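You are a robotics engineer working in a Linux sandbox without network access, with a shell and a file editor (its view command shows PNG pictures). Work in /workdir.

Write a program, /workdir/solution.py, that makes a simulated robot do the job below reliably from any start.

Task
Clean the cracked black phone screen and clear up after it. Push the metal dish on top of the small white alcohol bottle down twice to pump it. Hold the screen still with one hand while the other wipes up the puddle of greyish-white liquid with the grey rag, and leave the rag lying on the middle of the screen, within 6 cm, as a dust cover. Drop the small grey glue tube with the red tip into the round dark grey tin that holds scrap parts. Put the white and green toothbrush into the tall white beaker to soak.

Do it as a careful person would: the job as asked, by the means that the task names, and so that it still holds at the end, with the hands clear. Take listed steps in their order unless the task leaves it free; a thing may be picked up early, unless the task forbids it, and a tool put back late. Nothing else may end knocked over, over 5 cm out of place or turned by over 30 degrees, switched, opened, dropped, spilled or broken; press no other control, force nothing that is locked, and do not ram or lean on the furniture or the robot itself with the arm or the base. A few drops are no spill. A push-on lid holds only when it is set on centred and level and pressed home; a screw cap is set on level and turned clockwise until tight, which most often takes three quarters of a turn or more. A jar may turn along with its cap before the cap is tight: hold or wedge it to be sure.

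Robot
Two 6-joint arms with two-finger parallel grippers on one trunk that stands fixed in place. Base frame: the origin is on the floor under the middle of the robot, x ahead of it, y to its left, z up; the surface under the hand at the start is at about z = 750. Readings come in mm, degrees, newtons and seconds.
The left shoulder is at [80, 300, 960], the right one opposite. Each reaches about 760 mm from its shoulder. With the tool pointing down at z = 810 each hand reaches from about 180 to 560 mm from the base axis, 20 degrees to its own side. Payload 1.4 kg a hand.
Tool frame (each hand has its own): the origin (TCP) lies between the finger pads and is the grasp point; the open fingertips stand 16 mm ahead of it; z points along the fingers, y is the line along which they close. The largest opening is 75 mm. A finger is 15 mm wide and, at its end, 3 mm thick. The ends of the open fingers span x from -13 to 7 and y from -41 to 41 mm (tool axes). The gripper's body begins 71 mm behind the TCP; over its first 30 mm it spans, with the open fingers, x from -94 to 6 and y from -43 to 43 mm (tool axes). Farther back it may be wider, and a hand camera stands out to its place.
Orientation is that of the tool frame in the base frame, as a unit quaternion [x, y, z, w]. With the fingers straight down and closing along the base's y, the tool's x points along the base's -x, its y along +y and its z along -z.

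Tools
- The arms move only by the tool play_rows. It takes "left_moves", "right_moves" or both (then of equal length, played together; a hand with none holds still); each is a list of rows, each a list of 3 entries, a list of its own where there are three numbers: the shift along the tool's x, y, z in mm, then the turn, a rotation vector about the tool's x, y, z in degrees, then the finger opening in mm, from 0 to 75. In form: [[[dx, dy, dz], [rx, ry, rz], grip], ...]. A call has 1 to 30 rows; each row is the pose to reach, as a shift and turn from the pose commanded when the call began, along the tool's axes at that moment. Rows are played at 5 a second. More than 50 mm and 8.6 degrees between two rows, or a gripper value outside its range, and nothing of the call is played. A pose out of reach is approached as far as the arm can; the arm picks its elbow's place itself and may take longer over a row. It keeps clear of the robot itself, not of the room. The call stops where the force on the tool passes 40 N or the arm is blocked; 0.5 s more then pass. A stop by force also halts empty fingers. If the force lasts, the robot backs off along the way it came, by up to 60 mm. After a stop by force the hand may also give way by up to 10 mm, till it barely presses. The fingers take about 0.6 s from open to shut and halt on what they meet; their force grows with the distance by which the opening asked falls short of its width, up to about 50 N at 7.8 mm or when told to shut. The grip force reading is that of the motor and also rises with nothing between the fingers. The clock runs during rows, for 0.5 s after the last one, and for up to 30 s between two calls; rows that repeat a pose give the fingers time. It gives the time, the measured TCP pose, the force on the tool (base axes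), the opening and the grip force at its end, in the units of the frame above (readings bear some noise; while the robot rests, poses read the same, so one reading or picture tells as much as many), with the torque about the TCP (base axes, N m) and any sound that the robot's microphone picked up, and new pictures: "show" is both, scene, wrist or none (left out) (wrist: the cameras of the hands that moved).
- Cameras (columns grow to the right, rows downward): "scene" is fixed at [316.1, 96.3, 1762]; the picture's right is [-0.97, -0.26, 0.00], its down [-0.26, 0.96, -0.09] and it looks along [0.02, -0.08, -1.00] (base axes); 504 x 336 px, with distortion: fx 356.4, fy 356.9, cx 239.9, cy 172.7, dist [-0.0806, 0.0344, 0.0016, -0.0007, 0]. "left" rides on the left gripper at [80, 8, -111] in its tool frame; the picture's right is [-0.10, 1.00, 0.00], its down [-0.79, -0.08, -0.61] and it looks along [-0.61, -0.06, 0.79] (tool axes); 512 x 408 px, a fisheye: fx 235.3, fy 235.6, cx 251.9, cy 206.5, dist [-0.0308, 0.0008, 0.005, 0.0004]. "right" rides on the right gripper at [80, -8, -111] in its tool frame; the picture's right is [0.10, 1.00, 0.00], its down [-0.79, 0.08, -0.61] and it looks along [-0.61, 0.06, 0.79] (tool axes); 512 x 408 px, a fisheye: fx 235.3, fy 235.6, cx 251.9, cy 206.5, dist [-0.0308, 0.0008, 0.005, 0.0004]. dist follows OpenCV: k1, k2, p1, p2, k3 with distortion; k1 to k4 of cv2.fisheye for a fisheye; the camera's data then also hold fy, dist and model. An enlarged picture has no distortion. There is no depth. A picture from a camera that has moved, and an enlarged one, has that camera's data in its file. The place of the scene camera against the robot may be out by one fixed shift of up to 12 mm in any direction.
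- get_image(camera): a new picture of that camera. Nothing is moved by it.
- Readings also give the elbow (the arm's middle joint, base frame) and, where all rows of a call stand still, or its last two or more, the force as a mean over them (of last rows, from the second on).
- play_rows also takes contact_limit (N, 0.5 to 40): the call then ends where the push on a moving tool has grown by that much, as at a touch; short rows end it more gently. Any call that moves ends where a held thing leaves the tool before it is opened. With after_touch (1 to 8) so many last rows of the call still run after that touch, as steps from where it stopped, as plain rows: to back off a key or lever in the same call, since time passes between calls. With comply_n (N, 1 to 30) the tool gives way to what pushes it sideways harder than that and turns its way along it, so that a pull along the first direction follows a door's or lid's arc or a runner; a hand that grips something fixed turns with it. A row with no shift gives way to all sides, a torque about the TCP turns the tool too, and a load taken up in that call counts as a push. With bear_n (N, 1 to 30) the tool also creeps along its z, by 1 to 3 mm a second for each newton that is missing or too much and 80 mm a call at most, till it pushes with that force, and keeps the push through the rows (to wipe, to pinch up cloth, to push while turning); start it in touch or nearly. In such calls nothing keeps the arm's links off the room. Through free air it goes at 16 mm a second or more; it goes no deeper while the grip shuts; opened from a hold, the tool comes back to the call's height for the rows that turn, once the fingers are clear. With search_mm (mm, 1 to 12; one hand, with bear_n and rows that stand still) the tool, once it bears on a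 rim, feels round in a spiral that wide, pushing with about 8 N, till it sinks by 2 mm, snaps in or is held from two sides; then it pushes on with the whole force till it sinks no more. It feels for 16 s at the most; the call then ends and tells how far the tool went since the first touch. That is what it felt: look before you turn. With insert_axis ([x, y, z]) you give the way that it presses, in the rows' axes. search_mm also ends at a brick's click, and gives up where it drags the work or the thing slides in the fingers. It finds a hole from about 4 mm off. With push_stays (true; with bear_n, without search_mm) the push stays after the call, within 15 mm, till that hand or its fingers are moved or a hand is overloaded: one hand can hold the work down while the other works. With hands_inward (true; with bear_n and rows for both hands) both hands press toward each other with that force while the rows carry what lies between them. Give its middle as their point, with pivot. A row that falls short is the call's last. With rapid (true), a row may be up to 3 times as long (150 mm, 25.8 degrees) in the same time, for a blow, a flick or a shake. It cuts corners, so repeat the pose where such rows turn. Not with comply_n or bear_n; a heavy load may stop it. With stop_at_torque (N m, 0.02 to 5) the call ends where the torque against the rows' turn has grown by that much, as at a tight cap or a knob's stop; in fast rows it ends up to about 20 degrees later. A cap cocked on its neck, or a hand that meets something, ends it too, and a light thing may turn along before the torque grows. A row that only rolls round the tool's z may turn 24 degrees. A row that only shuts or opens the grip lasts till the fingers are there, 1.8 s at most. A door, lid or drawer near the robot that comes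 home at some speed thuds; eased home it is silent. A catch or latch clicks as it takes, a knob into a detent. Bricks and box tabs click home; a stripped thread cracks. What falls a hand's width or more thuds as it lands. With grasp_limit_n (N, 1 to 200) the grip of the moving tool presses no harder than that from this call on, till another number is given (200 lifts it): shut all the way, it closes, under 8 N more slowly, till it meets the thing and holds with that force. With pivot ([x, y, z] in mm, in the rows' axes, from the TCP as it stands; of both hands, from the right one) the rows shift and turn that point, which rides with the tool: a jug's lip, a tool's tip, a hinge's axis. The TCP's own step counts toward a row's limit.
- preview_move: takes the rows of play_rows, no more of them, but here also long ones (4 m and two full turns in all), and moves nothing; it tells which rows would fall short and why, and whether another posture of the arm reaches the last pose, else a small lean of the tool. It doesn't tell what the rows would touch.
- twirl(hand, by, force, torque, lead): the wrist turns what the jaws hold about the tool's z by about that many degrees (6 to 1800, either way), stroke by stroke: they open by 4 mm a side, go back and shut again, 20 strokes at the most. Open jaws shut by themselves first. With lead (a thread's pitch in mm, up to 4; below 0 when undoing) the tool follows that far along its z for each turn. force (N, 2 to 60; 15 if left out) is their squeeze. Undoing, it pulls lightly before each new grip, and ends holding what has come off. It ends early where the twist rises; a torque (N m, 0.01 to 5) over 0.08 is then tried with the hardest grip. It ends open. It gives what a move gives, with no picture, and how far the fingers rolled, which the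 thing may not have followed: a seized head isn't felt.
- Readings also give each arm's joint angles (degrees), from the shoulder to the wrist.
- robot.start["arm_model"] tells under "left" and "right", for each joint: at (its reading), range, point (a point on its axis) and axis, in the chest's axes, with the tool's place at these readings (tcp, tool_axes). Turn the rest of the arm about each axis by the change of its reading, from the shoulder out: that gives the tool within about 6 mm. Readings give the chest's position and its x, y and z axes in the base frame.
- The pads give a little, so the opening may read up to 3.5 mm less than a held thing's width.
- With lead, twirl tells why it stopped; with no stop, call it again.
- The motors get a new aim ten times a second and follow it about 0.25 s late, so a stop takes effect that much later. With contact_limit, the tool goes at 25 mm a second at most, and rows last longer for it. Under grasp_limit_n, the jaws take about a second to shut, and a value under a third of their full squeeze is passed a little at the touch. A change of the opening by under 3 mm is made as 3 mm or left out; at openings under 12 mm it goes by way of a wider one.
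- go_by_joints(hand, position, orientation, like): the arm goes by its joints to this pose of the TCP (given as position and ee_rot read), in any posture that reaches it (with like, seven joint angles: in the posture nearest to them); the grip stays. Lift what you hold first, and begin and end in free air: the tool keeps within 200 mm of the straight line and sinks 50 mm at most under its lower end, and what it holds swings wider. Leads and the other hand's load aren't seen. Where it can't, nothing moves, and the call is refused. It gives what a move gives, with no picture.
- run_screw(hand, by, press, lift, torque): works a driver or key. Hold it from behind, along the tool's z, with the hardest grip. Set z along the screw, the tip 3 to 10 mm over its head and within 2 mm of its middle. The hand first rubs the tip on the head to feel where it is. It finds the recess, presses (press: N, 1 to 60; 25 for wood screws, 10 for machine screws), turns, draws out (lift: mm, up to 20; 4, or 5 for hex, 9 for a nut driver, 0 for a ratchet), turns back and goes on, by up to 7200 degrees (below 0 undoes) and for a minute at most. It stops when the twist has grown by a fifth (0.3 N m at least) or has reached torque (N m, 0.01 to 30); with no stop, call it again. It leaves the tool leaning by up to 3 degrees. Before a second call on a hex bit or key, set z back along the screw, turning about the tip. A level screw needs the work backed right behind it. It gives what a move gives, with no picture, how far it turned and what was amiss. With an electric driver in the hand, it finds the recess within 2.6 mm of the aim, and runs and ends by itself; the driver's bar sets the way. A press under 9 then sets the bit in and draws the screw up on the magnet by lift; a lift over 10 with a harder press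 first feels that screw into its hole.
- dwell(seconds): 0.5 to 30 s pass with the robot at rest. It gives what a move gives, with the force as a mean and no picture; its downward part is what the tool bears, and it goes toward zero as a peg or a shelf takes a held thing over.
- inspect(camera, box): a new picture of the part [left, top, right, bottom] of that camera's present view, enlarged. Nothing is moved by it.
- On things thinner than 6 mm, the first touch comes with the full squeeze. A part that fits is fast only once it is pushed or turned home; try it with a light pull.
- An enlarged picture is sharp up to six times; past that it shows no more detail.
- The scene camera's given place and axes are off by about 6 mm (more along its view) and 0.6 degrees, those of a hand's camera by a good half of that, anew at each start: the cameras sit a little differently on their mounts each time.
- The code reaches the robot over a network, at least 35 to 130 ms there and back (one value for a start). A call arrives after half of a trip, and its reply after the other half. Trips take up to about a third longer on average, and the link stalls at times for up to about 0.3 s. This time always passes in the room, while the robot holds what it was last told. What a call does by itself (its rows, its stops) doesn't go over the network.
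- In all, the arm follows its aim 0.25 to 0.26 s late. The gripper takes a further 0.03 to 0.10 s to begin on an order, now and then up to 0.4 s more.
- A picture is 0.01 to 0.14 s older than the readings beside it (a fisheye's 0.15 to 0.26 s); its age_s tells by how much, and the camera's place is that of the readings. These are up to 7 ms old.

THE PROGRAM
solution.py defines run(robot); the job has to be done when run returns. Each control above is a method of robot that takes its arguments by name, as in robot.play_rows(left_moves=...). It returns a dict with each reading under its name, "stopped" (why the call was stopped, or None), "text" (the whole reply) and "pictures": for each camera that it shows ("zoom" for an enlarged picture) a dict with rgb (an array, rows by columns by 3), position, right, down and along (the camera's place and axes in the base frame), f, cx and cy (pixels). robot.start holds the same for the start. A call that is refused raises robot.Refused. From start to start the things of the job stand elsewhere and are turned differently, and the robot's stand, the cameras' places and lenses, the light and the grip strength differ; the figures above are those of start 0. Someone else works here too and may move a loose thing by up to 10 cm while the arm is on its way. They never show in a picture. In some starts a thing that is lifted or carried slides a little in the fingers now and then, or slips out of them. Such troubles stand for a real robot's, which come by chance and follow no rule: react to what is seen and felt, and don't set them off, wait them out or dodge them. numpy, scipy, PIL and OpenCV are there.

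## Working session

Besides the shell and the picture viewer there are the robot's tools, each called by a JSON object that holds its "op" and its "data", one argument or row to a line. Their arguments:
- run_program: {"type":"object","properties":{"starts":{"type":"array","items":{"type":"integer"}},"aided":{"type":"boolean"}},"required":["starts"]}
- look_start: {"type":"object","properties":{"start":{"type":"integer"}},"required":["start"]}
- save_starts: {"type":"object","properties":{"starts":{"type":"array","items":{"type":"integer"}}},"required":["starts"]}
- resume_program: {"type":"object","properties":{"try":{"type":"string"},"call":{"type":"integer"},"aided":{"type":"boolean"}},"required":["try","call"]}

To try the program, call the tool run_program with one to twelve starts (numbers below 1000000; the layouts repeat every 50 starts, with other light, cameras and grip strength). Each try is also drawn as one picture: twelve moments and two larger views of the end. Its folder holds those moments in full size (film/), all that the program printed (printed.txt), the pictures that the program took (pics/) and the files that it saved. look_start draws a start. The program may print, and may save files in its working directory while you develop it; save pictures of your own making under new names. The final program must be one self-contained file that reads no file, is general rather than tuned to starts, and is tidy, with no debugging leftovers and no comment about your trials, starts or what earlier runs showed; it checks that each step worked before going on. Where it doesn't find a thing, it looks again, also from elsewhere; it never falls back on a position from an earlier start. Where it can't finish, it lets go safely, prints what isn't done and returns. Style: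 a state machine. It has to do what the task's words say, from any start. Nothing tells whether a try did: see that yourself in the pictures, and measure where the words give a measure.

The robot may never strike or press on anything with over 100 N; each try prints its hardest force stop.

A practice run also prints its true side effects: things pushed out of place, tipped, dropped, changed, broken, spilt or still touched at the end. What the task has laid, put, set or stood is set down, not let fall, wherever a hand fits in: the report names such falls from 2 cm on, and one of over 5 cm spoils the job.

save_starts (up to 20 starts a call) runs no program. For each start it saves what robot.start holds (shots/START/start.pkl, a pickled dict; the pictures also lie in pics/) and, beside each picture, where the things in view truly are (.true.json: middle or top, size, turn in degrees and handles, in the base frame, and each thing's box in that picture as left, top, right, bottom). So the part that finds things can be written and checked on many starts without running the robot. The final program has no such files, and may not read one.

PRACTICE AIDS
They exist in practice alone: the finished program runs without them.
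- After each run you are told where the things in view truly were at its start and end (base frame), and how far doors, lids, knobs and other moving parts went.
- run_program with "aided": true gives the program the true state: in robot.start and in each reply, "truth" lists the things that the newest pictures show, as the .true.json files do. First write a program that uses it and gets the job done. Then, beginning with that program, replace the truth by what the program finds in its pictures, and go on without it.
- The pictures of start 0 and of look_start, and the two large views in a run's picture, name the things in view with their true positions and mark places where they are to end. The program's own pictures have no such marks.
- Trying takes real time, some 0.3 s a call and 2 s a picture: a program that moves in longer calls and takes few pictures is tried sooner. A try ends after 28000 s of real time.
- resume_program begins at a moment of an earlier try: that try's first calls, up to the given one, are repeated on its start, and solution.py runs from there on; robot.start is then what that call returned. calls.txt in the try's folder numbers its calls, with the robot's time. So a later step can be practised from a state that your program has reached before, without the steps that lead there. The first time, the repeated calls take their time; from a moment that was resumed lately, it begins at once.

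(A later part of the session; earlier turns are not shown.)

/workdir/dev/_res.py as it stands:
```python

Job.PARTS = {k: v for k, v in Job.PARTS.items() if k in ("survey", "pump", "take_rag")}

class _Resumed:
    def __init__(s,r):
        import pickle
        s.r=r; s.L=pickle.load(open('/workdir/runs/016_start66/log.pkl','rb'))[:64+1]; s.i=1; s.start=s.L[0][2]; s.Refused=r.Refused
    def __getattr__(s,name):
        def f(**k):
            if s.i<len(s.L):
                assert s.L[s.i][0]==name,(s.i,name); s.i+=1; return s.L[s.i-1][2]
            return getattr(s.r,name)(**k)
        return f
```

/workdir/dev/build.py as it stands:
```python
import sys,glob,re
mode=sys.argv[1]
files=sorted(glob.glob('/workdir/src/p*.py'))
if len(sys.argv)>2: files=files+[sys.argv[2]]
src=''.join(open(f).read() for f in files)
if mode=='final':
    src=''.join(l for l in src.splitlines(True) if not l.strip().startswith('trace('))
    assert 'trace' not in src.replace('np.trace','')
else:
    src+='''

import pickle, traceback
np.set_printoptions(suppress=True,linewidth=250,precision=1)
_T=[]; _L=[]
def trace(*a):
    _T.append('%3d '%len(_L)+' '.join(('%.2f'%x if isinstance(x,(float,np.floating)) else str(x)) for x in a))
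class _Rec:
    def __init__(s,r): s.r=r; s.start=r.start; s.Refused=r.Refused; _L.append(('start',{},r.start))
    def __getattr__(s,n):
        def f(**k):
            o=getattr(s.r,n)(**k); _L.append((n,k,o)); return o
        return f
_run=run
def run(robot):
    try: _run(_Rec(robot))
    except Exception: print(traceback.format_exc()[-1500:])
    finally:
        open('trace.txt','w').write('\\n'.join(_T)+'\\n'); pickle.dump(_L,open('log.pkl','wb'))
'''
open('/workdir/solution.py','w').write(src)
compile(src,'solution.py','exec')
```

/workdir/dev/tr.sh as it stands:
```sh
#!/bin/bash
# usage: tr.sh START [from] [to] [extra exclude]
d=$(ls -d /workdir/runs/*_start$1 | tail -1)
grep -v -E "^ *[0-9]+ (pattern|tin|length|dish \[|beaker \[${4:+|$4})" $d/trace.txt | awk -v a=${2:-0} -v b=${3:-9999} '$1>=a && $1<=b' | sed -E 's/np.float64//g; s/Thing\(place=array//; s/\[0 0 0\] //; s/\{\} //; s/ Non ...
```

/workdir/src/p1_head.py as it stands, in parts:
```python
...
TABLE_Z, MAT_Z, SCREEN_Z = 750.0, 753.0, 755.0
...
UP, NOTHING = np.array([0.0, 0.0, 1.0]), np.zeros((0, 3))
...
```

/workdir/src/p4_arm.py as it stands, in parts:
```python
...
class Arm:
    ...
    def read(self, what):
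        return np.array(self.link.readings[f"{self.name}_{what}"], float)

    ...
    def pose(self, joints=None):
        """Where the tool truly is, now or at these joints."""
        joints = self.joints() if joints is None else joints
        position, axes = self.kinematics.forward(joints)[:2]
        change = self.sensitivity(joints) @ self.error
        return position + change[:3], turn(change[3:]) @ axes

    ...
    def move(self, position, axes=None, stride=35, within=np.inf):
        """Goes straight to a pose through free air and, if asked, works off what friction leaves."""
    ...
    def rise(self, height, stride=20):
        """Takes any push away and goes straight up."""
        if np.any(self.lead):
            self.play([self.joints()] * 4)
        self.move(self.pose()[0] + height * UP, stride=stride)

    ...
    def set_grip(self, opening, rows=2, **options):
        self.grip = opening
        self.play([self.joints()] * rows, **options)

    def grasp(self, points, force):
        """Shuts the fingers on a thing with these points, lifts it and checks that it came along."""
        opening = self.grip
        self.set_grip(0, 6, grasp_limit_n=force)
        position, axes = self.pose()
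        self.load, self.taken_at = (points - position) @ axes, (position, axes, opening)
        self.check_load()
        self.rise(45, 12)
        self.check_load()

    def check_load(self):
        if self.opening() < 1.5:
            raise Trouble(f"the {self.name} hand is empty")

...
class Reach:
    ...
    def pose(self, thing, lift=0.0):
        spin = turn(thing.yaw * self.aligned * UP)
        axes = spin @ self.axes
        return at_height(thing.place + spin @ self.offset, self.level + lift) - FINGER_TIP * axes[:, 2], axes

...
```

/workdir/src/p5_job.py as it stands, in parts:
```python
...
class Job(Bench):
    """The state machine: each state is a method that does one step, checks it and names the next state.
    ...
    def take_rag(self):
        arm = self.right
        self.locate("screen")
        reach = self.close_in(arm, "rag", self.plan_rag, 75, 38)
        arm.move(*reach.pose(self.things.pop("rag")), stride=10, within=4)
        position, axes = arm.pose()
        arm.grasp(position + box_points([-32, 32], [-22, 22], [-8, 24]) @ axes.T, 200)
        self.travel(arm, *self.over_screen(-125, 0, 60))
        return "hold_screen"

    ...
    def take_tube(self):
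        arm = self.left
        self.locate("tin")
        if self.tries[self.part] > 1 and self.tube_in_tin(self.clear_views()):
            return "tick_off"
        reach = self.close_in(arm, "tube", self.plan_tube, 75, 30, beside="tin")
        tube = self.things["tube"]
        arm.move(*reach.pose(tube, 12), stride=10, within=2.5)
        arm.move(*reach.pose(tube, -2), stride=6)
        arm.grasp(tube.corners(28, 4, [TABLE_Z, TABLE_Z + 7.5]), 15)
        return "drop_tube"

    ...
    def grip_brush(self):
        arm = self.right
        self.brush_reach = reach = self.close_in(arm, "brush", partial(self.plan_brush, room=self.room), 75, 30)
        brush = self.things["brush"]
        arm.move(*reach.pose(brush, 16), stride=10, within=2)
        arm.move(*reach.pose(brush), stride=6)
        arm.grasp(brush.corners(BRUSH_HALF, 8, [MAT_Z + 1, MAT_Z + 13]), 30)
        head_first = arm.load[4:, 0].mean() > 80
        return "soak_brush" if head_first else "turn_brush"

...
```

View /workdir/view/g1.png

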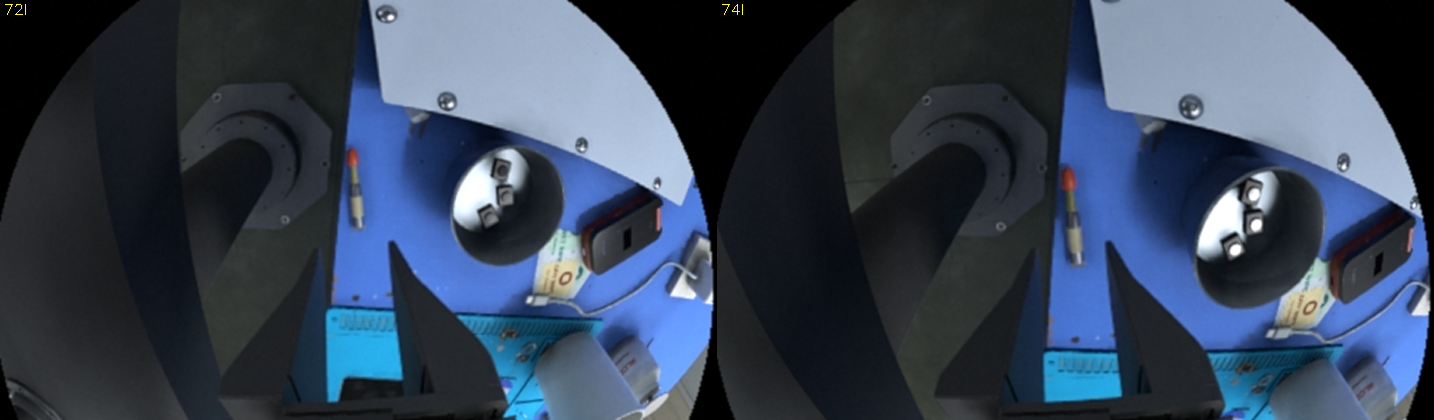

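```bash
cd /workdir/runs; grep -h "grasp_limit_n': 15" 01[3-9]_*/printed.txt 020_*/printed.txt | sed 's/.* w \([0-9.]*\) .*/\1/' | sort -n | tr '\n' ' '; echo; grep -h "grasp_limit_n': 30" 01[3-9]_*/printed.txt 020_*/printed.txt | sed 's/.* w \([0-9.]*\) .*/\1/' | sort -n | tr '\n' ' '; echo; grep -h "grasp_limit_n': 200" 01[3-9]_*/printed.txt 020_*/printed.txt | sed 's/.* w \([0-9.]*\) .*/\1/' | sort -n | tr '\n' ' '; echo; cd /workdir/dev; ./tr.sh 29 70 82; cat mkresume.py; cat sm.sh
```

```text
 70 play left 7 tips [293.6 -9.9 810.3] miss [-0.4 2.4 -2.1] F [0.1 0.1 -3.9] w 0.00 t150.60
 70 spot rag ([293.7, -105.4, 768.]), yaw=(93.2))
 70 STATE tick_off
 70 STATE choose
 70 STATE take_tube
 70 best 16.00 (array([-8., -0., -0.]), 30, array([39.6, 22. , 134.8, 22.9, 88.3, -33.9]))
 70 travel left [254.6 174.9 841.] levels 1 gap 36.95
 71 play left 25 tips [251.7 176.9 826.1] miss [-3. 1.9 1.] F [2.4 -1.4 -0.3] w 30.00 t156.30
 72 learn left [251.7 176.7 842.1] sd [2. 2.1 1.7 0.4 0.5 0.3] -> [0.9 2.1 -0.5 0.1 0.2 -0.1] [0.6 0.9 1.3 0.4 0.3 0.2]
 72 spot tube ([253.5, 183.8, 754.]), yaw=(100.2))
 72 spot tin ([345., 197., 785.]), yaw=0.0)
 73 play left 6 tips [253.4 178.6 779.4] miss [-1.6 2.5 -0.7] F [0.1 -0.1 1.3] w 30.00 t158.70
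 74 learn left [253.4 178.5 795.4] sd [1.2 1.3 1.4 0.4 0.3 0.3] -> [-0.5 0.3 -0.1 0. 0. 0.] [0.5 0.7 1.3 0.4 0.3 0.2]
 74 spot tube ([253.5, 183.7, 754.]), yaw=(100.0))
 74 spot tin ([345., 197., 785.]), yaw=0.0)
 75 play left 5 tips [252.6 179.1 761.1] miss [-2.2 3.1 -1.] F [-1.9 0.9 3.1] w 30.00 t160.80
 76 play left 3 tips [254.4 175. 762.1] miss [-0.3 -0.7 0.1] F [-0.8 -0.1 -1.6] w 30.00 t162.00
 77 play left 6 tips [253. 177.1 751.9] miss [-1.8 1.2 3.8] F [-2.2 0.9 7.7] w 29.80 t163.90
 78 play left 6 {'grasp_limit_n': 15} tips [254.8 177.3 751.7] miss [1.7 0.2 -0.2] F [-1. -1. 8.4] w 23.00 t170.50
 79 play left 9 tips [255.1 176.6 793.1] miss [0.3 -0.6 -3.5] F [0.4 0. -3.2] w 0.00 t172.90
 79 TROUBLE the left hand is empty
 79 STATE recover
 80 play left 6 tips [254.7 177.1 838.3] miss [-0.3 0.5 0.2] F [-0.8 0.1 -2.] w 0.00 t174.80
 80 travel left [300. 325. 1080.] levels 1 gap 53.29
 81 play left 26 tips [308.3 323.4 1068.7] miss [-1.1 -1.5 1.8] F [0.1 -0.7 -1.9] w 0.00 t180.60
 81 STATE choose
 81 STATE take_tube
# usage: mkresume.py TRY N [extra.py] : dev build that rebuilds its state from the first N logged calls
import sys,subprocess
t,n=sys.argv[1],int(sys.argv[2])
extra=open(sys.argv[3]).read() if len(sys.argv)>3 else ''
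open('_res.py','w').write(extra+f'''
class _Resumed:
    def __init__(s,r):
        import pickle
        s.r=r; s.L=pickle.load(open('/workdir/runs/{t}/log.pkl','rb'))[:{n}+1]; s.i=1; s.start=s.L[0][2]; s.Refused=r.Refused
    def __getattr__(s,name):
        def f(**k):
            if s.i<len(s.L):
                assert s.L[s.i][0]==name,(s.i,name); s.i+=1; return s.L[s.i-1][2]
            return getattr(s.r,name)(**k)
        return f
''')
subprocess.run(['python3','build.py','dev','_res.py'])
s=open('/workdir/solution.py').read().replace('_run(_Rec(robot))','_run(_Rec(_Resumed(robot)))')
open('/workdir/solution.py','w').write(s)
#!/bin/bash
# short summary of the runs with this number
for d in /workdir/runs/$1_*; do echo "== $(basename $d): $(grep -c STATE $d/trace.txt) states; $(grep -E 'depth|wet left|within|lay at' $d/trace.txt | sed -E 's/^ *[0-9]+ //; s/Thing\(place=array//; s/, size.*//; s/within //; s/np.float64//' | tr '\n' ';' | sed -E 's/  +/ /g; s/\.[0-9][0-9]//g')"; grep -A12 TROUBLE $d/trace.txt | grep -E "TROUBLE|Error|line" | cut -c1-190; done
```

```bash
cd /workdir/src; cat p2_cams.py p3_find.py
```

```text
# ----------------------------------------------------------------------------------------- cameras

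class View:
    """A picture together with the camera that took it."""

    def __init__(self, picture):
        self.rgb = np.ascontiguousarray(picture["rgb"])
        self.position = np.array(picture["position"], float)
        axes = np.array([picture["right"], picture["down"], picture["along"]], float).T
        self.axes = Rotation.from_matrix(axes).as_matrix()
        self.focal = np.array([picture["f"], picture.get("fy", picture["f"])], float)
        self.centre = np.array([picture["cx"], picture["cy"]], float)
        self.model, self.dist = picture.get("model"), picture.get("dist")
        self.usable = np.ones(self.rgb.shape[:2], np.uint8)

    def through_lens(self, x, y, z):
        k = self.dist
        if self.model == "fisheye":
            r = np.hypot(x, y) + 1e-9
            angle = np.arctan2(r, z)
            s = angle * angle
            gain = angle * (1 + s * (k[0] + s * (k[1] + s * (k[2] + s * k[3])))) / r
            return x * gain, y * gain
        u, v = x / np.maximum(z, 1e-3), y / np.maximum(z, 1e-3)
        if self.model is None:
            return u, v
        s = np.minimum(u * u + v * v, 2.0)
        gain = 1 + s * (k[0] + s * (k[1] + s * k[4]))
        return (u * gain + 2 * k[2] * u * v + k[3] * (s + 2 * u * u),
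                v * gain + 2 * k[3] * u * v + k[2] * (s + 2 * v * v))

    def project(self, points):
        x, y, z = np.moveaxis((np.asarray(points, float) - self.position) @ self.axes, -1, 0)
        return np.clip(np.stack(self.through_lens(x, y, z), -1) * self.focal + self.centre, -3000, 3000)

    def onto(self, points, z):
        """Where the lines of sight through these points meet the level z."""
        ray = np.asarray(points, float) - self.position
        return self.position + ray * ((z - self.position[2]) / np.minimum(ray[..., 2], -1e-3))[..., None]

    def sample(self, points):
        """Colours at a grid of points, and which of the points are in sight."""
        pixels = self.project(points).astype(np.float32)
        rgb = cv2.remap(self.rgb, pixels, None, cv2.INTER_LINEAR, borderMode=cv2.BORDER_REPLICATE)
        return rgb, cv2.remap(self.usable, pixels, None, cv2.INTER_NEAREST) > 0

    def hide(self, corners, border=0):
        """Marks whatever lies behind the convex body with these corners as out of sight."""
        hull = cv2.convexHull(self.project(corners).astype(np.int32))
        cv2.fillConvexPoly(self.usable, hull, 0)
        cv2.polylines(self.usable, [hull], True, 0, 2 * border + 1)


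def ramp(value, low, high):
    return np.clip((value - low) / (high - low), 0, 1)


class Colours:
    """How much each pixel belongs to the colours that matter on this bench (0 to 1)."""

    def __init__(self, rgb, seen):
        hue, colour, light = np.moveaxis(cv2.cvtColor(rgb.astype(np.float32) / 255, cv2.COLOR_RGB2HSV), -1, 0)
        bluish = ramp(hue, 180, 188) * ramp(hue, 240, 232) * ramp(colour, 0.33, 0.48)
        lit = light[seen & (bluish > 0.9) & (light > 0.2)]
        self.light = light = light / (np.percentile(lit, 70) if lit.size > 50 else 0.8)
        self.ground = bluish * ramp(light, 0.2, 0.32)
        self.mat = self.ground * ramp(hue, 210, 205)
        self.dark = ramp(light, 0.42, 0.26)
        self.pale = ramp(colour, 0.42, 0.28) * ramp(light, 0.22, 0.36)
        self.green = ramp(hue, 125, 140) * ramp(hue, 184, 174) * ramp(colour, 0.22, 0.36) * ramp(light, 0.2, 0.35)
        self.red = ramp(np.abs((hue + 178) % 360 - 180), 25, 16) * ramp(colour, 0.3, 0.5) * ramp(light, 0.12, 0.24)
        self.other = 1 - self.ground
        self.brush = np.maximum(ramp(colour, 0.55, 0.38) * ramp(light, 0.35, 0.55), self.green)


class Plan:
    """The views laid on a level plane and seen from straight above: rows run along x, columns along y."""

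    def __init__(self, views, area, z, step, hidden=()):
        self.eye, self.area, self.z, self.step = views[0], np.asarray(area, float), z, step
        x, y = np.meshgrid(np.arange(*self.area[:, 0], step), np.arange(*self.area[:, 1], step), indexing="ij")
        self.points = np.stack([x, y, np.full_like(x, z)], -1)
        self.rgb = np.zeros(x.shape + (3,), np.uint8)
        self.seen = np.zeros(x.shape, bool)
        for view in views:
            rgb, seen = view.sample(self.points)
            self.rgb[seen] = rgb[seen]
            self.seen |= seen
        sight = self.eye.position - self.points
        self.seen &= sight[..., 2] > 0.3 * np.linalg.norm(sight, axis=-1)
        for corners in hidden:
            self.seen &= ~self.behind(corners)
        self.colours = Colours(self.rgb, self.seen)

    def place(self, cells):
        cells = np.asarray(cells, float)
        return np.concatenate([self.area[0] + cells * self.step, np.full(cells.shape[:-1] + (1,), self.z)], -1)

    def cell(self, points):
        """Row and column at which these points show, whatever their height."""
        return (self.eye.onto(points, self.z)[..., :2] - self.area[0]) / self.step

    def read(self, image, points):
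        return ndimage.map_coordinates(image, np.moveaxis(self.cell(points), -1, 0), order=1, output=float)

    def share(self, image, points):
        """Mean of the image over those of the points that are in sight."""
        seen = self.read(self.seen.astype(np.uint8), points)
        return np.sum(self.read(image, points) * seen) / max(seen.sum(), 1.0)

    def behind(self, corners):
        """The cells that a convex body with these corners covers."""
        mask = np.zeros(self.seen.shape, np.uint8)
        cells = np.clip(self.cell(corners), -1e4, 1e4)
        return cv2.fillConvexPoly(mask, cv2.convexHull(cells[:, ::-1].astype(np.int32)), 1) > 0

    def texture(self, blur=1.0):
        """Log colours, which a change of exposure or colour cast only shifts."""
        return cv2.GaussianBlur(np.log(self.rgb.astype(np.float32) + 25), (0, 0), blur)


class Chart(Plan):
    """A plan of the whole bench with flat landmarks that a hand camera can find again."""

    def __init__(self, views, step, half, spacing, tall):
        super().__init__(views, BENCH, MAT_Z, step, tall)
        self.half, self.image = half, self.texture()
        patch = (2 * half + 1, 2 * half + 1)
        ground, mat = cv2.blur(self.colours.ground, patch), cv2.blur(self.colours.mat, patch)
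        corner = sum(cv2.cornerMinEigenVal(self.image[..., c], half, 3) for c in range(3))
        corner *= cv2.erode(self.seen.astype(np.uint8), np.ones(patch, np.uint8), borderValue=0) * (ground > 0.15)
        self.landmarks = []
        for i, j in itertools.product(*(range(0, size - spacing, spacing) for size in corner.shape)):
            a, b = np.unravel_index(np.argmax(corner[i:i + spacing, j:j + spacing]), (spacing, spacing))
            cell = i + a, j + b
            if corner[cell] > 4e-5:
                level = (MAT_Z if mat[cell] > 0.4 * ground[cell] else TABLE_Z) + 0.5
                self.landmarks.append((*cell, self.eye.onto(self.place(cell), level)))

    def match(self, view, reach):
        """The landmarks found in the view: their places, their lines of sight in the camera's axes,
        and a weight for each that counts little along an edge or at a glancing angle."""
        plan = Plan([view], self.area, self.z, self.step)
        image, half = plan.texture(), self.half
        whole = cv2.erode(plan.seen.astype(np.uint8), np.ones((2 * half + 1,) * 2, np.uint8), borderValue=0) > 0
        found = []
        for i, j, place in self.landmarks:
            top, left = max(i - half - reach, 0), max(j - half - reach, 0)
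            window = image[top:i + half + reach + 1, left:j + half + reach + 1]
            allowed = whole[top + half:top + window.shape[0] - half, left + half:left + window.shape[1] - half]
            if allowed.mean() < 0.4:
                continue
            patch = self.image[i - half:i + half + 1, j - half:j + half + 1]
            score = cv2.matchTemplate(window, patch, cv2.TM_CCOEFF_NORMED)
            a, b = np.unravel_index(np.argmax(np.where(allowed, score, -1)), score.shape)
            peak = peak_shape(score, a, b) if score[a, b] > 0.6 else None
            if peak is not None:
                sight = plan.place(np.array([top + half + a, left + half + b]) + peak[0]) - view.position
                trust = np.clip(-200 * sight[2] / (sight @ sight), 0.15, 1)
                found.append((place, sight @ view.axes, peak[1] * trust))
        return [np.array(column) for column in zip(*found)] if len(found) >= 10 else None


def peak_shape(score, a, b):
    """The offset of a peak from its cell and its sharpness by direction, or None if it is no true peak."""
    if not (0 < a < score.shape[0] - 1 and 0 < b < score.shape[1] - 1):
        return None
    s = score[a - 1:a + 2, b - 1:b + 2].astype(float)
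    cross = (s[0, 2] + s[2, 0] - s[0, 0] - s[2, 2]) / 4
    curve = np.array([[2 * s[1, 1] - s[0, 1] - s[2, 1], cross], [cross, 2 * s[1, 1] - s[1, 0] - s[1, 2]]])
    strength, ways = np.linalg.eigh(curve)
    if strength[0] <= 1e-4:
        return None
    offset = np.linalg.solve(curve, [(s[2, 1] - s[0, 1]) / 2, (s[1, 2] - s[1, 0]) / 2])
    return (offset, ways * np.sqrt(strength / strength[1]) @ ways.T) if np.abs(offset).max() < 1.5 else None


def register(charts, view, pivot, expected):
    """Shifts and turns the view about the pivot till it agrees with the charts.

    expected is the covariance of that change. Gives the change and its remaining covariance, or None."""
    position, axes = view.position, view.axes
    prior, change = np.linalg.inv(expected), np.zeros(6)

    def posed(change):
        return pivot + change[:3] + turn(change[3:]) @ (position - pivot), turn(change[3:]) @ axes

    def misses(change):
        eye, looking = posed(change)
        rays = sights @ looking.T
        hits = eye + rays * ((places[:, 2] - eye[2]) / np.minimum(rays[:, 2], -1))[:, None]
        return np.einsum("nij,nj->ni", weights, (hits - places)[:, :2])

    stages = [(charts[0], 20, (10, 5, 3)), (charts[0], 6, (3, 1.5)), (charts[1], 5, (1.2, 0.7))]
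    for chart, reach, tolerances in stages[0 if np.trace(expected[:3, :3]) > 40 else 1:]:
        matches = chart.match(view, reach)
        if matches is None:
            break
        places, sights, weights = matches
        for tolerance in np.repeat(tolerances, 5):
            miss = misses(change)
            keep = (0.5 / tolerance / (1 + np.sum(miss ** 2, 1) / tolerance ** 2))[:, None]
            slope = np.stack([((misses(change + d) - miss) * keep).ravel() * 10 for d in np.eye(6) / 10], 1)
            normal = slope.T @ slope + prior
            change = change - np.linalg.solve(normal, slope.T @ (miss * keep).ravel() + prior @ change)
        view.position, view.axes = posed(change)
    else:
        agreeing = np.linalg.norm(misses(change), axis=1) < 1.0
        if agreeing.sum() >= 30 and agreeing.mean() > 0.45 and change @ prior @ change < 60:
            return change, np.linalg.inv(normal)
    view.position, view.axes = position, axes
    return None


# ------------------------------------------------------------------------------------ the hand's shape

def finger_corners(opening, side):
    """Corners of one wedge-shaped finger in the tool frame."""
    corners = [(7, 0, 16), (7, 3, 16), (-8, 0, 16), (-8, 3, 16), (7, 27, -57), (7, 27, -72), (7, 0, -72),
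               (-70, 0, -55), (-70, 27, -57)]
    return np.array([(x, side * (y + opening / 2), z) for x, y, z in corners], float)


def box_points(xs, ys, zs):
    return np.array(list(itertools.product(xs, ys, zs)), float)


@lru_cache(maxsize=64)
def hand_points(opening):
    """Points spread over the fingers, body, wrist and camera, in the tool frame."""
    points = []
    for z in (16, 5, -10, -25, -40, -55, -70):
        back, thick = np.interp(-z, [-16, 39, 55], [-8, -57, -94]), np.interp(-z, [-16, 10, 55], [3, 7, 27])
        points.append(box_points(np.linspace(back, 7, 5), np.outer([-1, 1], [opening / 2, opening / 2 + thick]).ravel(), [z]))
    points.append(box_points(np.linspace(-94, 6, 5), np.linspace(-45, 45, 5), [-71, -100]))
    points += [circle([-44, 0, z], 33, 12) for z in (-125, -155, -185)]
    points += [box_points([10, 30, 50], [-14, 14], [-113]), box_points([70, 87, 104], [-21, 0, 21], [-101, -118, -135])]
    return np.concatenate(points)


def finger_edges(opening):
    """Points on the fingers' outline in the tool frame, with the outline's direction and its outward side."""
    z = np.array([14, 11, 7, 3, -1, -5, -10, -15, -20, -25, -30, -35, -40.0])
    outer = np.stack([0 * z + 6.5, np.interp(-z, [-14, -11, 10, 15, 40], [2.6, 3.2, 6.9, 8.55, 18.95]), z], 1)
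    z = np.array([12, 8, 4, 0, -5, -10, -15, -20, -25, -30.0])
    inner = np.stack([-8 - 0.89 * (FINGER_TIP - z), np.interp(-z, [-4, 30], [0.76, 2.65]), z], 1)
    points = np.r_[outer, inner, [[5.8, 1.5, FINGER_TIP]]] + [0, opening / 2, 0]
    along = np.r_[np.gradient(outer, axis=0), np.gradient(inner, axis=0), [[0, 1, 0]]]
    outward = np.array([[0, 1, 0]] * len(outer) + [[0, -1, 0]] * len(inner) + [[1, 0, 0]])
    return [np.r_[part, part * [1, -1, 1]] for part in (points, along, outward)]


def fit_mount(picture, position, axes, opening):
    """The hand camera's true place and axes in the tool frame, from the outline of the open fingers,
    and the share of that outline which agrees."""
    view = View(picture)
    given = (view.position - position) @ axes, axes.T @ view.axes
    light = cv2.GaussianBlur(view.rgb.max(2).astype(np.float32), (0, 0), 0.7)
    points, along, outward = finger_edges(opening)

    def pixels(change, points):
        view.position, view.axes = given[0] + change[:3], turn(change[3:]) @ given[1]
        return view.project(points)

    def brightness(at):
        return ndimage.map_coordinates(light, [at[..., 1], at[..., 0]], order=1)

    def misses(change):
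        return np.r_[np.sum((pixels(change, points) - edge) * normal, 1) * clear / 0.3, change / spread]

    change, spread = np.zeros(6), np.repeat([3.5, 0.35], 3)
    shifts = np.mgrid[-22:23, -22:23].reshape(2, -1).T[:, None]
    contrast = (brightness(pixels(change, points + 1.5 * outward) + shifts)
                - brightness(pixels(change, points - 1.5 * outward) + shifts))
    best = shifts[np.argmax(np.clip(contrast, -60, 60).sum(1)), 0]
    change[:3] = -given[1][:, :2] @ best * np.linalg.norm(given[0]) / view.focal[0]
    for reach in (5, 4, 3, 2):
        at = pixels(change, points)
        normal = (pixels(change, points + 0.01 * along) - at)[:, ::-1] * [1, -1]
        normal *= np.sign(np.sum(normal * (pixels(change, points + 0.01 * outward) - at), 1))[:, None]
        normal /= np.linalg.norm(normal, axis=1)[:, None]
        line = at[:, None] + np.arange(-reach, reach, 0.1)[:, None] * normal[:, None]
        rise = ndimage.gaussian_filter1d(brightness(line + normal[:, None]) - brightness(line - normal[:, None]), 4)
        edge, clear = line[np.arange(len(line)), rise.argmax(1)], rise.max(1) > 15
        change = least_squares(misses, change, loss="soft_l1").x
    agreeing = np.mean(clear & (np.abs(misses(change)[:-6]) < 1.5))
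    return given[0] + change[:3], turn(change[3:]) @ given[1], agreeing


# ---------------------------------------------------------------------------------- finding things

def strip(start, end, inner, outer, step=1.5):
    """Points along a thing's length, on both sides of its axis between two distances from it."""
    across = np.arange(inner, outer + 0.01, step)
    return box_points(np.arange(start, end + 0.01, step), np.r_[-across, across], [0])[:, :2]


def frame(inset):
    """Points round the screen's edge, that far inside it."""
    length, width = SCREEN_HALF - inset
    return np.r_[strip(-length + 6, length - 6, width, width, 3), strip(-width + 6, width - 6, length, length, 3)[:, ::-1]]


# A pattern lists (points in the thing's own frame, the colour expected there, weight).
SCREEN_PATTERN = [(np.r_[frame(3), frame(7)], "dark", 0.5), (frame(2), "other", 1.5),
                  (np.r_[frame(-2), frame(-5)], "ground", 3), (strip(-60, 60, 4, 20, 8), "other", 0.7)]
TUBE_PATTERN = [(strip(19.5, 25.5, 0.75, 1.5), "red", 1.5), (strip(-26, 5, 0.75, 2.25), "other", 1.5),
                (strip(7, 16, 0.5, 0.5), "other", 0.3), (strip(-15, -5, 0.75, 2.25), "pale", 0.4),
                (strip(-27, 27, 6.5, 8), "ground", 1.5), (strip(-34, -31, 1, 3), "ground", 0.2)]
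BRUSH_PATTERN = [(strip(-38, -12, 0.75, 3.75), "green", 1), (strip(-40, -10, 1, 6), "brush", 0.7),
                 (strip(-64, -46, 1, 3), "brush", 0.5), (strip(-8, 16, 1, 3), "brush", 0.7),
                 (strip(18, 40, 0.75, 1.5), "brush", 0.7), (strip(43, 65, 1, 4), "other", 0.7),
                 (strip(0, 40, 9, 10.5), "ground", 0.8), (strip(18, 36, 6, 7.5), "ground", 0.5),
                 (strip(44, 66, 10, 11.5), "ground", 0.3), (strip(72, 77, 1, 4), "ground", 0.3)]


def around(place, reach):
    return np.array([place[:2] - reach, place[:2] + reach])


def find_pattern(plan, pattern, starts, needed):
    """The best fit of a pattern among these rough places, or None if it scores under what is needed."""
    seen = plan.seen.astype(np.float32)
    images = {name: cv2.GaussianBlur((2 * getattr(plan.colours, name) - 1) * seen, (0, 0), 0.8 / plan.step)
              for _, name, _ in pattern}
    total = sum(weight for _, _, weight in pattern)

    def score(poses, images=images):
        x, y, yaw = np.atleast_2d(poses).T[:, :, None]
        c, s = np.cos(np.radians(yaw)), np.sin(np.radians(yaw))
        result = 0
        for points, name, weight in pattern:
            u, v = points.T
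            cells = [(x + c * u - s * v - plan.area[0, 0]) / plan.step, (y + s * u + c * v - plan.area[0, 1]) / plan.step]
            result = result + weight * ndimage.map_coordinates(images[name], cells, order=1).mean(1)
        return result / total

    if not len(starts):
        return None
    starts = np.asarray(starts, float)
    fits = [minimize(lambda pose: -score(pose)[0], start, method="Nelder-Mead",
                     options={"initial_simplex": start + np.r_[[[0, 0, 0]], 3 * np.eye(3)], "xatol": 0.1, "fatol": 1e-3})
            for start in starts[np.argsort(-score(starts))[:4]]]
    best = min(fits, key=lambda fit: fit.fun)
    in_sight = score(best.x, dict.fromkeys(images, seen))[0]
    trace("pattern", -best.fun / max(in_sight, .01), in_sight)
    if in_sight < 0.6 or -best.fun < needed * in_sight:
        return None
    return Thing(at_height(best.x, plan.z), best.x[2])


def opened(mask, width):
    """The mask without what is narrower than this many cells."""
    return cv2.morphologyEx(np.uint8(mask), cv2.MORPH_OPEN, np.ones((width, width), np.uint8)) > 0


def blobs(plan, mask, least, most):
    """The middles of the mask's patches whose area lies between these bounds."""
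    _, _, stats, middles = cv2.connectedComponentsWithStats((mask & plan.seen).astype(np.uint8))
    areas = stats[1:, cv2.CC_STAT_AREA] * plan.step ** 2
    return plan.place(middles[1:][(areas > least) & (areas < most)][:, ::-1])


def thick_spots(plan, mask, least, most):
    """Places that lie deepest inside the mask, between these distances from its edge."""
    depth = cv2.distanceTransform((mask & plan.seen).astype(np.uint8), cv2.DIST_L2, 5) * plan.step
    ridge = (depth >= ndimage.maximum_filter(depth, 5)) & (depth > least) & (depth < most)
    return blobs(plan, ridge, 0, np.inf)


def find_screen(views, area, hidden=()):
    """The screen; its yaw points to its left end."""
    plan = Plan(views, area, SCREEN_Z, 1.0, hidden)
    solid = cv2.blur(plan.colours.other, (41, 41)) > 0.9
    rough = (solid & (cv2.blur(plan.colours.mat, (121, 121)) > 0.12) & (cv2.blur(plan.colours.dark, (81, 81)) > 0.12))
    starts = [(x, y, yaw) for x, y, _ in plan.points[::7, ::7][rough[::7, ::7]] for yaw in range(0, 180, 10)]
    screen = find_pattern(plan, SCREEN_PATTERN, starts, 0.6)
    return screen and Thing(screen.place, screen.yaw % 180)


def screen_scale(views, screen):
    """How much too large the screen shows in these views, measured between the thin bright rims at its ends."""
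    plan = Plan(views, around(screen.place, 110), SCREEN_Z, 0.4)
    offsets, length = np.arange(-5, 5, 0.1) + SCREEN_HALF[0], 0.0
    for side in (-1, 1):
        points = np.array([[screen.point(side * d, across) for d in offsets] for across in range(-28, 29, 2)])
        redness = np.median(plan.read(plan.rgb[..., 0], points), 0)
        length += offsets[np.argmin(ndimage.gaussian_filter1d(redness, 7, order=2, mode="nearest"))]
    trace("length", length)
    return np.clip(length / (2 * SCREEN_HALF[0] + 0.2), 0.97, 1.03)


def find_tube(views, area, hidden=()):
    """A red tip on a slim grey body, on the side of the bench that the left hand serves."""
    plan = Plan(views, area, TABLE_Z + 4, 0.8, hidden)
    tips = blobs(plan, (plan.colours.red > 0.5) & (plan.points[..., 1] > LEFT_HAND_LIMIT), 12, 220)
    starts = [(*(tip - 22.5 * heading(yaw))[:2], yaw) for tip in tips for yaw in range(0, 360, 6)]
    tube = find_pattern(plan, TUBE_PATTERN, starts, 0.5)
    if tube is None:
        return None
    tip, label = ([tube.point(*place) for place in strip(*span, 1, 1)] for span in ((19.5, 25.5), (-15, -5)))
    return tube if min(plan.share(plan.colours.red, tip), plan.share(plan.colours.pale, label)) > 0.5 else None


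def find_brush(views, area, hidden=()):
    plan = Plan(views, area, BRUSH_Z, 1.0, hidden)
    bellies = [*blobs(plan, plan.colours.green > 0.5, 60, 900), *thick_spots(plan, plan.colours.brush > 0.5, 5, 13)]
    starts = [(*(belly + 26 * heading(yaw))[:2], yaw) for belly in bellies for yaw in range(0, 360, 4)]
    return find_pattern(plan, BRUSH_PATTERN, starts, 0.45)


def find_rims(plan, radius, least_in_sight=0.45):
    """Round edges of this radius in the plan's level, best first, each with the share of it that shows."""
    image = plan.texture(0.9 / plan.step)
    gx, gy = (cv2.Sobel(image, cv2.CV_32F, a, 1 - a) / 8 / plan.step for a in (0, 1))
    xx, xy, yy = ((a * b).sum(2) for a, b in ((gx, gx), (gx, gy), (gy, gy)))
    seen = cv2.erode(plan.seen.astype(np.float32), np.ones((5, 5)))
    gain = seen / (xx + yy + 0.03 ** 2)
    reach = int(radius / plan.step) + 5
    x, y = np.mgrid[-reach:reach + 1, -reach:reach + 1] * plan.step
    r = np.hypot(x, y) + 1e-6
    ring = np.exp(-0.5 * ((r - radius) / 1.1) ** 2)
    ring /= ring.sum()

    def summed(image, kernel):
        return cv2.filter2D(image, -1, kernel.astype(np.float32), borderType=cv2.BORDER_CONSTANT)

    votes = summed((xx - yy) * gain, ring * (x * x - y * y) / r ** 2) + summed(xy * gain, ring * 4 * x * y / r ** 2)
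    in_sight = summed(seen, ring)
    cells = np.argwhere((votes == ndimage.maximum_filter(votes, 9)) & (in_sight > least_in_sight) & (votes > 0.15))
    cells = sorted(map(tuple, cells), key=lambda cell: -votes[cell] / np.sqrt(in_sight[cell]))[:12]
    return [(plan.place(cell), votes[cell] / in_sight[cell]) for cell in cells]


def disc(centre, inner, outer):
    return np.concatenate([circle(centre, radius) for radius in np.linspace(inner, outer, 4)])


def find_beaker(views, area, hidden=()):
    plan = Plan(views, area, BEAKER_TOP, 1.0, hidden)
    for centre, quality in find_rims(plan, BEAKER_RADIUS, 0.3):
        trace("beaker", centre, quality, plan.share(plan.colours.pale, circle(centre, BEAKER_RADIUS - 1)), plan.share(plan.colours.other, disc(centre, 10, 42)))
        if (quality > 0.5 and plan.share(plan.colours.pale, circle(centre, BEAKER_RADIUS - 1)) > 0.75
                and plan.share(plan.colours.other, disc(centre, 10, 42)) > 0.85):
            return Thing(centre)
    return None


def find_tin(views, area, hidden=()):
    plan = Plan(views, area, TABLE_Z + TIN_HEIGHT, 1.0, hidden)
    for centre, quality in find_rims(plan, TIN_RADIUS):
        inside = disc(centre, 8, 35)
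        trace("tin", centre, quality, plan.share(plan.colours.other, inside), plan.share(plan.colours.light, inside), plan.share(plan.colours.ground, circle(centre, TIN_RADIUS + 5)))
        if (quality > 0.4 and plan.share(plan.colours.other, inside) > 0.75
                and plan.share(plan.colours.light, inside) < 0.65
                and plan.share(plan.colours.ground, circle(centre, TIN_RADIUS + 5)) > 0.25):
            return Thing(centre)
    return None


def find_dish(views, area, hidden=()):
    plan = Plan(views, area, DISH_TOP, 0.8, hidden)
    for centre, quality in find_rims(plan, DISH_RADIUS):
        bottle = np.concatenate([disc(at_height(centre, z), 24, 30) for z in (765, 785, 805)])
        trace("dish", centre, quality, plan.share(plan.colours.brush, bottle), plan.share(plan.colours.pale, bottle), plan.share(plan.colours.other, disc(centre, 5, 20)))
        if (quality > 0.45 and plan.share(plan.colours.pale, bottle) > 0.6
                and plan.share(plan.colours.other, disc(centre, 5, 20)) > 0.85):
            return Thing(centre)
    return None


def find_rag(views, area, hidden=()):
    """The thickest patch of one even grey tint that is no larger than the rag and lies on the mat or the screen."""
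    plan = Plan(views, area, MAT_Z + 15, 1.0, hidden)
    grey = (cv2.GaussianBlur(plan.colours.pale, (0, 0), 1.0) > 0.5) & plan.seen
    with_folds = ndimage.binary_fill_holes(cv2.morphologyEx(np.uint8(grey), cv2.MORPH_CLOSE, np.ones((5, 5), np.uint8)))
    solid = cv2.morphologyEx(np.uint8(with_folds), cv2.MORPH_OPEN, cv2.getStructuringElement(cv2.MORPH_ELLIPSE, (13, 13)))
    count, labels = cv2.connectedComponents(solid)
    tint = np.log(plan.rgb + 5.0) @ [[-0.5, 1], [1, 0], [-0.5, -1]]
    best, thickest = None, 11.0
    for label in range(1, count):
        patch = np.uint8(labels == label)
        depth = cv2.distanceTransform(patch, cv2.DIST_L2, 5)
        core, border = grey & (depth > 3), (cv2.dilate(patch, np.ones((25, 25), np.uint8)) > patch) & plan.seen
        on_mat = plan.colours.mat[border].sum() > 0.6 * plan.colours.ground[border].sum()
        if 900 < patch.sum() < 14000 and depth.max() > thickest and on_mat and np.hypot(*tint[core].std(0)) < 0.04:
            points = plan.points[patch > 0]
            best, thickest = Thing(points.mean(0), yaw_of(np.linalg.eigh(np.cov(points[:, :2].T))[1][:, 1])), depth.max()
    return best


def wet_spots(looks, screen):
    """The places on the screen, in its own frame, that show greyish-white in every look that reaches them.

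    A lamp's glare lies elsewhere from each side, so it drops out."""
    wet, clean = False, False
    for views in looks:
        plan = Plan(views, around(screen.place, 100), SCREEN_Z, 1.0)
        inside = np.all(np.abs(screen.local(plan.points)) < SCREEN_HALF - 2.5, -1) & plan.seen
        inside &= ~ndimage.binary_dilation(opened(plan.colours.ground > 0.5, 3), iterations=4)
        pale = opened(inside & (plan.colours.pale > 0.5) & (plan.colours.light > 0.36), 2)
        wet, clean = wet | pale, clean | (inside & ~ndimage.binary_dilation(pale, iterations=2))
    return screen.local(plan.points[wet & ~clean])


def colour_within(views, vessel, radius, colour):
    """The area of a colour that shows within a vessel's rim."""
    plan = Plan(views, around(vessel.place, radius + 10), vessel.place[2], 0.8)
    within = (apart(plan.points, vessel.place) < radius - 2) & plan.seen
    area = np.sum(getattr(plan.colours, colour)[within] > 0.5) * plan.step ** 2
    trace("within", colour, area)
    return area


class Room(Plan):
    """A plan of the bench that tells where there is room round the brush. Whatever is wide is taken to be tall."""

    def __init__(self, views, brush, screen):
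        super().__init__(views, BENCH, MAT_Z, 1.0)
        taken = (self.colours.ground < 0.5) & ~self.behind(brush.corners(BRUSH_HALF + 3, 11, [MAT_Z, MAT_Z + 15]))
        taken = opened(taken, 3) | ~self.seen
        on_table = self.points[..., 0] > np.percentile(self.points[..., 0][~taken], 0.5) + 10
        bulk = taken & on_table
        if screen:
            bulk &= ~self.behind(screen.corners(*SCREEN_HALF + 20, [SCREEN_Z]))
        self.to_anything, self.to_bulk = (cv2.distanceTransform(np.uint8(~mask), cv2.DIST_L2, 5)
                                          for mask in (taken, opened(bulk, 45)))

    def distance(self, image, points):
        return ndimage.map_coordinates(image, np.moveaxis(points[..., :2] - self.area[0], -1, 0), order=1)

    def free(self, points):
        """How far these places are from anything that lies on the bench."""
        return self.distance(self.to_anything, points)

    def clearance(self, points):
        """The least gap between the low ones of these points and anything tall."""
        return self.distance(self.to_bulk, points[points[:, 2] < TABLE_Z + 110]).min()


FINDERS = {"screen": find_screen, "beaker": find_beaker, "dish": find_dish, "tin": find_tin, "tube": find_tube,
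           "brush": find_brush, "rag": find_rag}
SIZES = {"screen": 90, "beaker": 60, "dish": 75, "tin": 50, "tube": 35, "brush": 75, "rag": 45}  # round their middles
```

```bash
cd /workdir/runs; for n in 15 30 200; do cat 01[3-9]_*/trace.txt 020_*/trace.txt | grep -E "grasp_limit_n': $n\}" | sed -E 's/.* w ([0-9.]+) .*/\1/' | sort -n | tr '\n' ' '; echo; done; cat /workdir/dev/tr.sh; cat /workdir/dev/build.py; ls /workdir/runs | tail -20; sed -n 75,82p /workdir/runs/020_start29/calls.txt
```

```text
5.90 6.00 6.10 6.10 6.10 6.10 6.10 6.10 6.10 6.10 6.10 6.20 6.20 6.20 6.20 6.30 6.30 6.30 6.30 6.30 6.30 6.40 6.40 6.40 6.40 6.50 6.50 6.50 6.50 6.60 6.60 6.60 6.70 6.70 6.80 6.80 6.80 6.80 7.20 23.00 23.60 23.90 23.90 
12.40 12.50 12.60 12.60 12.80 12.80 12.80 12.80 12.80 12.90 12.90 12.90 12.90 12.90 13.00 13.00 13.10 13.10 13.10 13.20 13.20 13.20 13.20 13.30 13.30 13.30 13.30 13.30 13.30 13.30 13.40 13.50 13.50 13.60 14.00 14.00 14.10 14.10 14.30 14.50 15.20 15.90 16.00 18.20 18.30 18.30 18.40 18.40 18.40 18.40 18.40 18.40 18.40 18.40 18.40 18.40 18.40 18.40 18.40 18.40 18.50 18.50 18.50 18.50 18.50 18.50 18.50 18.50 18.50 18.50 18.50 18.50 18.50 18.50 18.50 18.50 18.60 18.60 18.60 18.60 18.60 18.60 18.60 18.60 
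0.00 0.00 0.00 0.00 7.90 8.20 8.20 8.20 8.20 8.20 8.20 8.20 8.30 8.40 8.40 8.40 8.40 8.40 8.40 8.40 8.40 8.40 8.50 8.50 8.50 8.50 8.50 8.60 8.60 8.60 8.60 8.60 8.60 8.70 8.70 8.70 8.70 8.70 8.70 8.70 8.80 8.90 9.00 9.20 9.20 9.40 10.10 10.10 10.10 
#!/bin/bash
# usage: tr.sh START [from] [to] [extra exclude]
d=$(ls -d /workdir/runs/*_start$1 | tail -1)
grep -v -E "^ *[0-9]+ (pattern|tin|length|dish \[|beaker \[${4:+|$4})" $d/trace.txt | awk -v a=${2:-0} -v b=${3:-9999} '$1>=a && $1<=b' | sed -E 's/np.float64//g; s/Thing\(place=array//; s/\[0 0 0\] //; s/\{\} //; s/ None ([0-9.]+)$/ t\1/; s/(\.[0-9])[0-9]{3,}/\1/g; s/, size=\(0.0, 0.0\)\)//; s/  +/ /g; s/\[ /[/g; s/ \]/]/g' | cut -c1-220
import sys,glob,re
mode=sys.argv[1]
files=sorted(glob.glob('/workdir/src/p*.py'))
if len(sys.argv)>2: files=files+[sys.argv[2]]
src=''.join(open(f).read() for f in files)
if mode=='final':
    src=''.join(l for l in src.splitlines(True) if not l.strip().startswith('trace('))
    assert 'trace' not in src.replace('np.trace','')
else:
    src+='''

import pickle, traceback
np.set_printoptions(suppress=True,linewidth=250,precision=1)
_T=[]; _L=[]
def trace(*a):
    _T.append('%3d '%len(_L)+' '.join(('%.2f'%x if isinstance(x,(float,np.floating)) else str(x)) for x in a))
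class _Rec:
    def __init__(s,r): s.r=r; s.start=r.start; s.Refused=r.Refused; _L.append(('start',{},r.start))
    def __getattr__(s,n):
        def f(**k):
            o=getattr(s.r,n)(**k); _L.append((n,k,o)); return o
        return f
_run=run
def run(robot):
    try: _run(_Rec(robot))
    except Exception: print(traceback.format_exc()[-1500:])
    finally:
        open('trace.txt','w').write('\\n'.join(_T)+'\\n'); pickle.dump(_L,open('log.pkl','wb'))
'''
open('/workdir/solution.py','w').write(src)
compile(src,'solution.py','exec')
016_start66
016_start67
017_start66
018_start66
019_start11
019_start14
019_start16
019_start17
019_start18
019_start19
019_start7
019_start8
020_start20
020_start21
020_start23
020_start24
020_start26
020_start27
020_start28
020_start29
75 162.0 s play_rows
76 163.9 s play_rows
77 170.5 s play_rows
78 172.9 s play_rows
79 174.8 s play_rows
80 180.6 s play_rows
81 180.8 s get_image
82 180.9 s inspect
```

```bash
cd /workdir/src; python3 - <<'E'
import re
p='p4_arm.py'; s=open(p).read()
old=s[s.index("    def grasp(self"):s.index("    def check_load")]
new='''    def grasp(self, points, force, width):
        """Shuts the fingers on a thing with these points, lifts it and checks that it came along.

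        Fingers that stop short of its width have caught an edge, and shut again a little higher."""
        opening = self.grip
        self.set_grip(0, 6, grasp_limit_n=force)
        position, axes = self.pose()
        for _ in range(2):
            if self.opening() > width + 4:
                self.set_grip(opening, 4)
                self.move(position + 12 * UP, axes, stride=10)
                self.move(position + 2 * UP, axes, stride=6)
                self.set_grip(0, 6, grasp_limit_n=force)
                position, axes = self.pose()
        self.load, self.taken_at = (points - position) @ axes, (position, axes, opening)
        self.check_load()
        self.rise(45, 12)
        self.check_load()

'''
s=s.replace(old,new); open(p,'w').write(s)
p='p5_job.py'; s=open(p).read()
s=s.replace("@ axes.T, 200)","@ axes.T, 200, 30)")
s=s.replace("[TABLE_Z, TABLE_Z + 7.5]), 15)","[TABLE_Z, TABLE_Z + 7.5]), 15, 7.5)")
s=s.replace("[MAT_Z + 1, MAT_Z + 13]), 30)","[MAT_Z + 1, MAT_Z + 13]), 30, 19)")
open(p,'w').write(s)
E
grep -n "grasp(" p5_job.py; cd ../dev; cat only_wipe.py; cat > only_tube.py <<'E'

_take_brush=Job.take_brush
Job.take_brush=lambda self:"tick_off"
E
python3 mkresume.py 020_start29 76 only_tube.py
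```

```text
418:        arm.grasp(position + box_points([-32, 32], [-22, 22], [-8, 24]) @ axes.T, 200, 30)
514:        arm.grasp(tube.corners(28, 4, [TABLE_Z, TABLE_Z + 7.5]), 15, 7.5)
551:        arm.grasp(brush.corners(BRUSH_HALF, 8, [MAT_Z + 1, MAT_Z + 13]), 30, 19)

Job.PARTS = {k: v for k, v in Job.PARTS.items() if k in ("survey", "pump", "take_rag")}
```

{"op": "resume_program", "data": {
  "try": "020_start29",
  "call": 76
}}

```text
start 29: the program ran to its end; ended at 289 s after 69 calls; force stops 0; side effects: none; picture: runs/021_start29/film.png
truly, at the start (base frame, mm): alcohol dish middle [625.0, 25.0, 843.0], slid to -0.0 (shut 0.0, open 7.0); grey cleaning rag middle [283.0, -199.0, 767.0], its own corners [[252.0, -185.0, 762.0], [267.0, -173.0, 756.0], [258.0, -184.0, 756.0], [260.0, -199.0, 755.0]], 30% lying open; cracked phone screen middle [297.0, -87.0, 754.0], turned -93.0 degrees; small glue tube middle [259.0, 172.0, 754.0], turned -79.0 degrees; scrap tin middle [350.0, 185.0, 768.0], turned -90.0 degrees; cleaning brush middle [408.0, -224.0, 761.0], turned 45.0 degrees; waste water beaker middle [515.0, 20.0, 811.0], turned -90.0 degrees; flux syringe middle [380.0, -317.0, 759.0], turned 26.0 degrees; flux brush middle [402.0, -294.0, 756.0], turned 26.0 degrees; cross precision screwdriver middle [387.0, -290.0, 759.0], turned 26.0 degrees; steel probe middle [398.0, -274.0, 755.0], turned 18.0 degrees; nylon pry stick middle [402.0, -260.0, 754.0], turned 26.0 degrees; tweezer leaf middle [339.0, -279.0, 757.0], turned to -0.0 degrees (shut 0.0, open 3.0); black tweezers middle [337.0, -282.0, 754.0], turned -132.0 degrees; dead camera module middle [350.0, 202.0, 757.0], turned -90.0 degrees; phone circuit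 board middle [475.0, -224.0, 754.0], turned -92.0 degrees
truly, at the end (base frame, mm): alcohol dish middle [633.0, 20.0, 843.0], slid to -0.0 (shut 0.0, open 7.0); grey cleaning rag middle [301.0, -113.0, 763.0], its own corners [[280.0, -159.0, 759.0], [277.0, -146.0, 763.0], [275.0, -75.0, 767.0], [276.0, -83.0, 759.0]], 53% lying open; cracked phone screen middle [298.0, -90.0, 754.0], turned -93.0 degrees; small glue tube middle [344.0, 182.0, 761.0], turned -23.0 degrees; scrap tin middle [350.0, 185.0, 768.0], turned -90.0 degrees; cleaning brush middle [408.0, -224.0, 761.0], turned 45.0 degrees; waste water beaker middle [515.0, 20.0, 811.0], turned -90.0 degrees; microscope head middle [417.0, 470.0, 961.0], slid to 30.0 (shut 0.0, open 30.0); focus knob middle [472.0, 438.0, 962.0], turned to 269.8 degrees (shut 0.0, open 270.0); heat switch middle [300.0, -475.0, 811.0], turned to -9.0 degrees (shut -9.0, open 9.0); vacuum switch middle [300.0, -505.0, 811.0], turned to -9.0 degrees (shut -9.0, open 9.0); tweezer leaf middle [339.0, -279.0, 757.0], turned to -0.0 degrees (shut 0.0, open 3.0); flux syringe middle [380.0, -317.0, 759.0], turned 26.0 degrees; cross precision screwdriver middle [387.0, -290.0, 759.0], turned 26.0 degrees; black tweezers middle [337.0, -282.0, 754.0], turned -132.0 degrees; flux brush middle [402.0, -294.0, 756.0], turned 26.0 degrees
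truly, parts that move: alcohol dish slides from 0 (shut) to 7 (open) mm: -0 at the start, -0 to 7 on the way, -0 at the end; tweezer leaf turns from 0 (shut) to 3 (open) degrees: -0 at the start, -0 to -0 on the way, -0 at the end; microscope head slides from 0 (shut) to 30 (open) mm: 30 at the start, 30 to 30 on the way, 30 at the end; focus knob turns from 0 (shut) to 270 (open) degrees: 269.8 at the start, 269.8 to 269.8 on the way, 269.8 at the end; heat switch turns from -9 (shut) to 9 (open) degrees: -9 at the start, -9 to -9 on the way, -9 at the end; vacuum switch turns from -9 (shut) to 9 (open) degrees: -9 at the start, -9 to -9 on the way, -9 at the end; flip phone lid turns from 0 (shut) to 160 (open) degrees: -0 at the start, -0 to -0 on the way, -0 at the end
Not done: put the toothbrush into the beaker (a thing has not stayed where it was put).
Not done: clear the hands and check the bench (a thing has not stayed where it was put).
```

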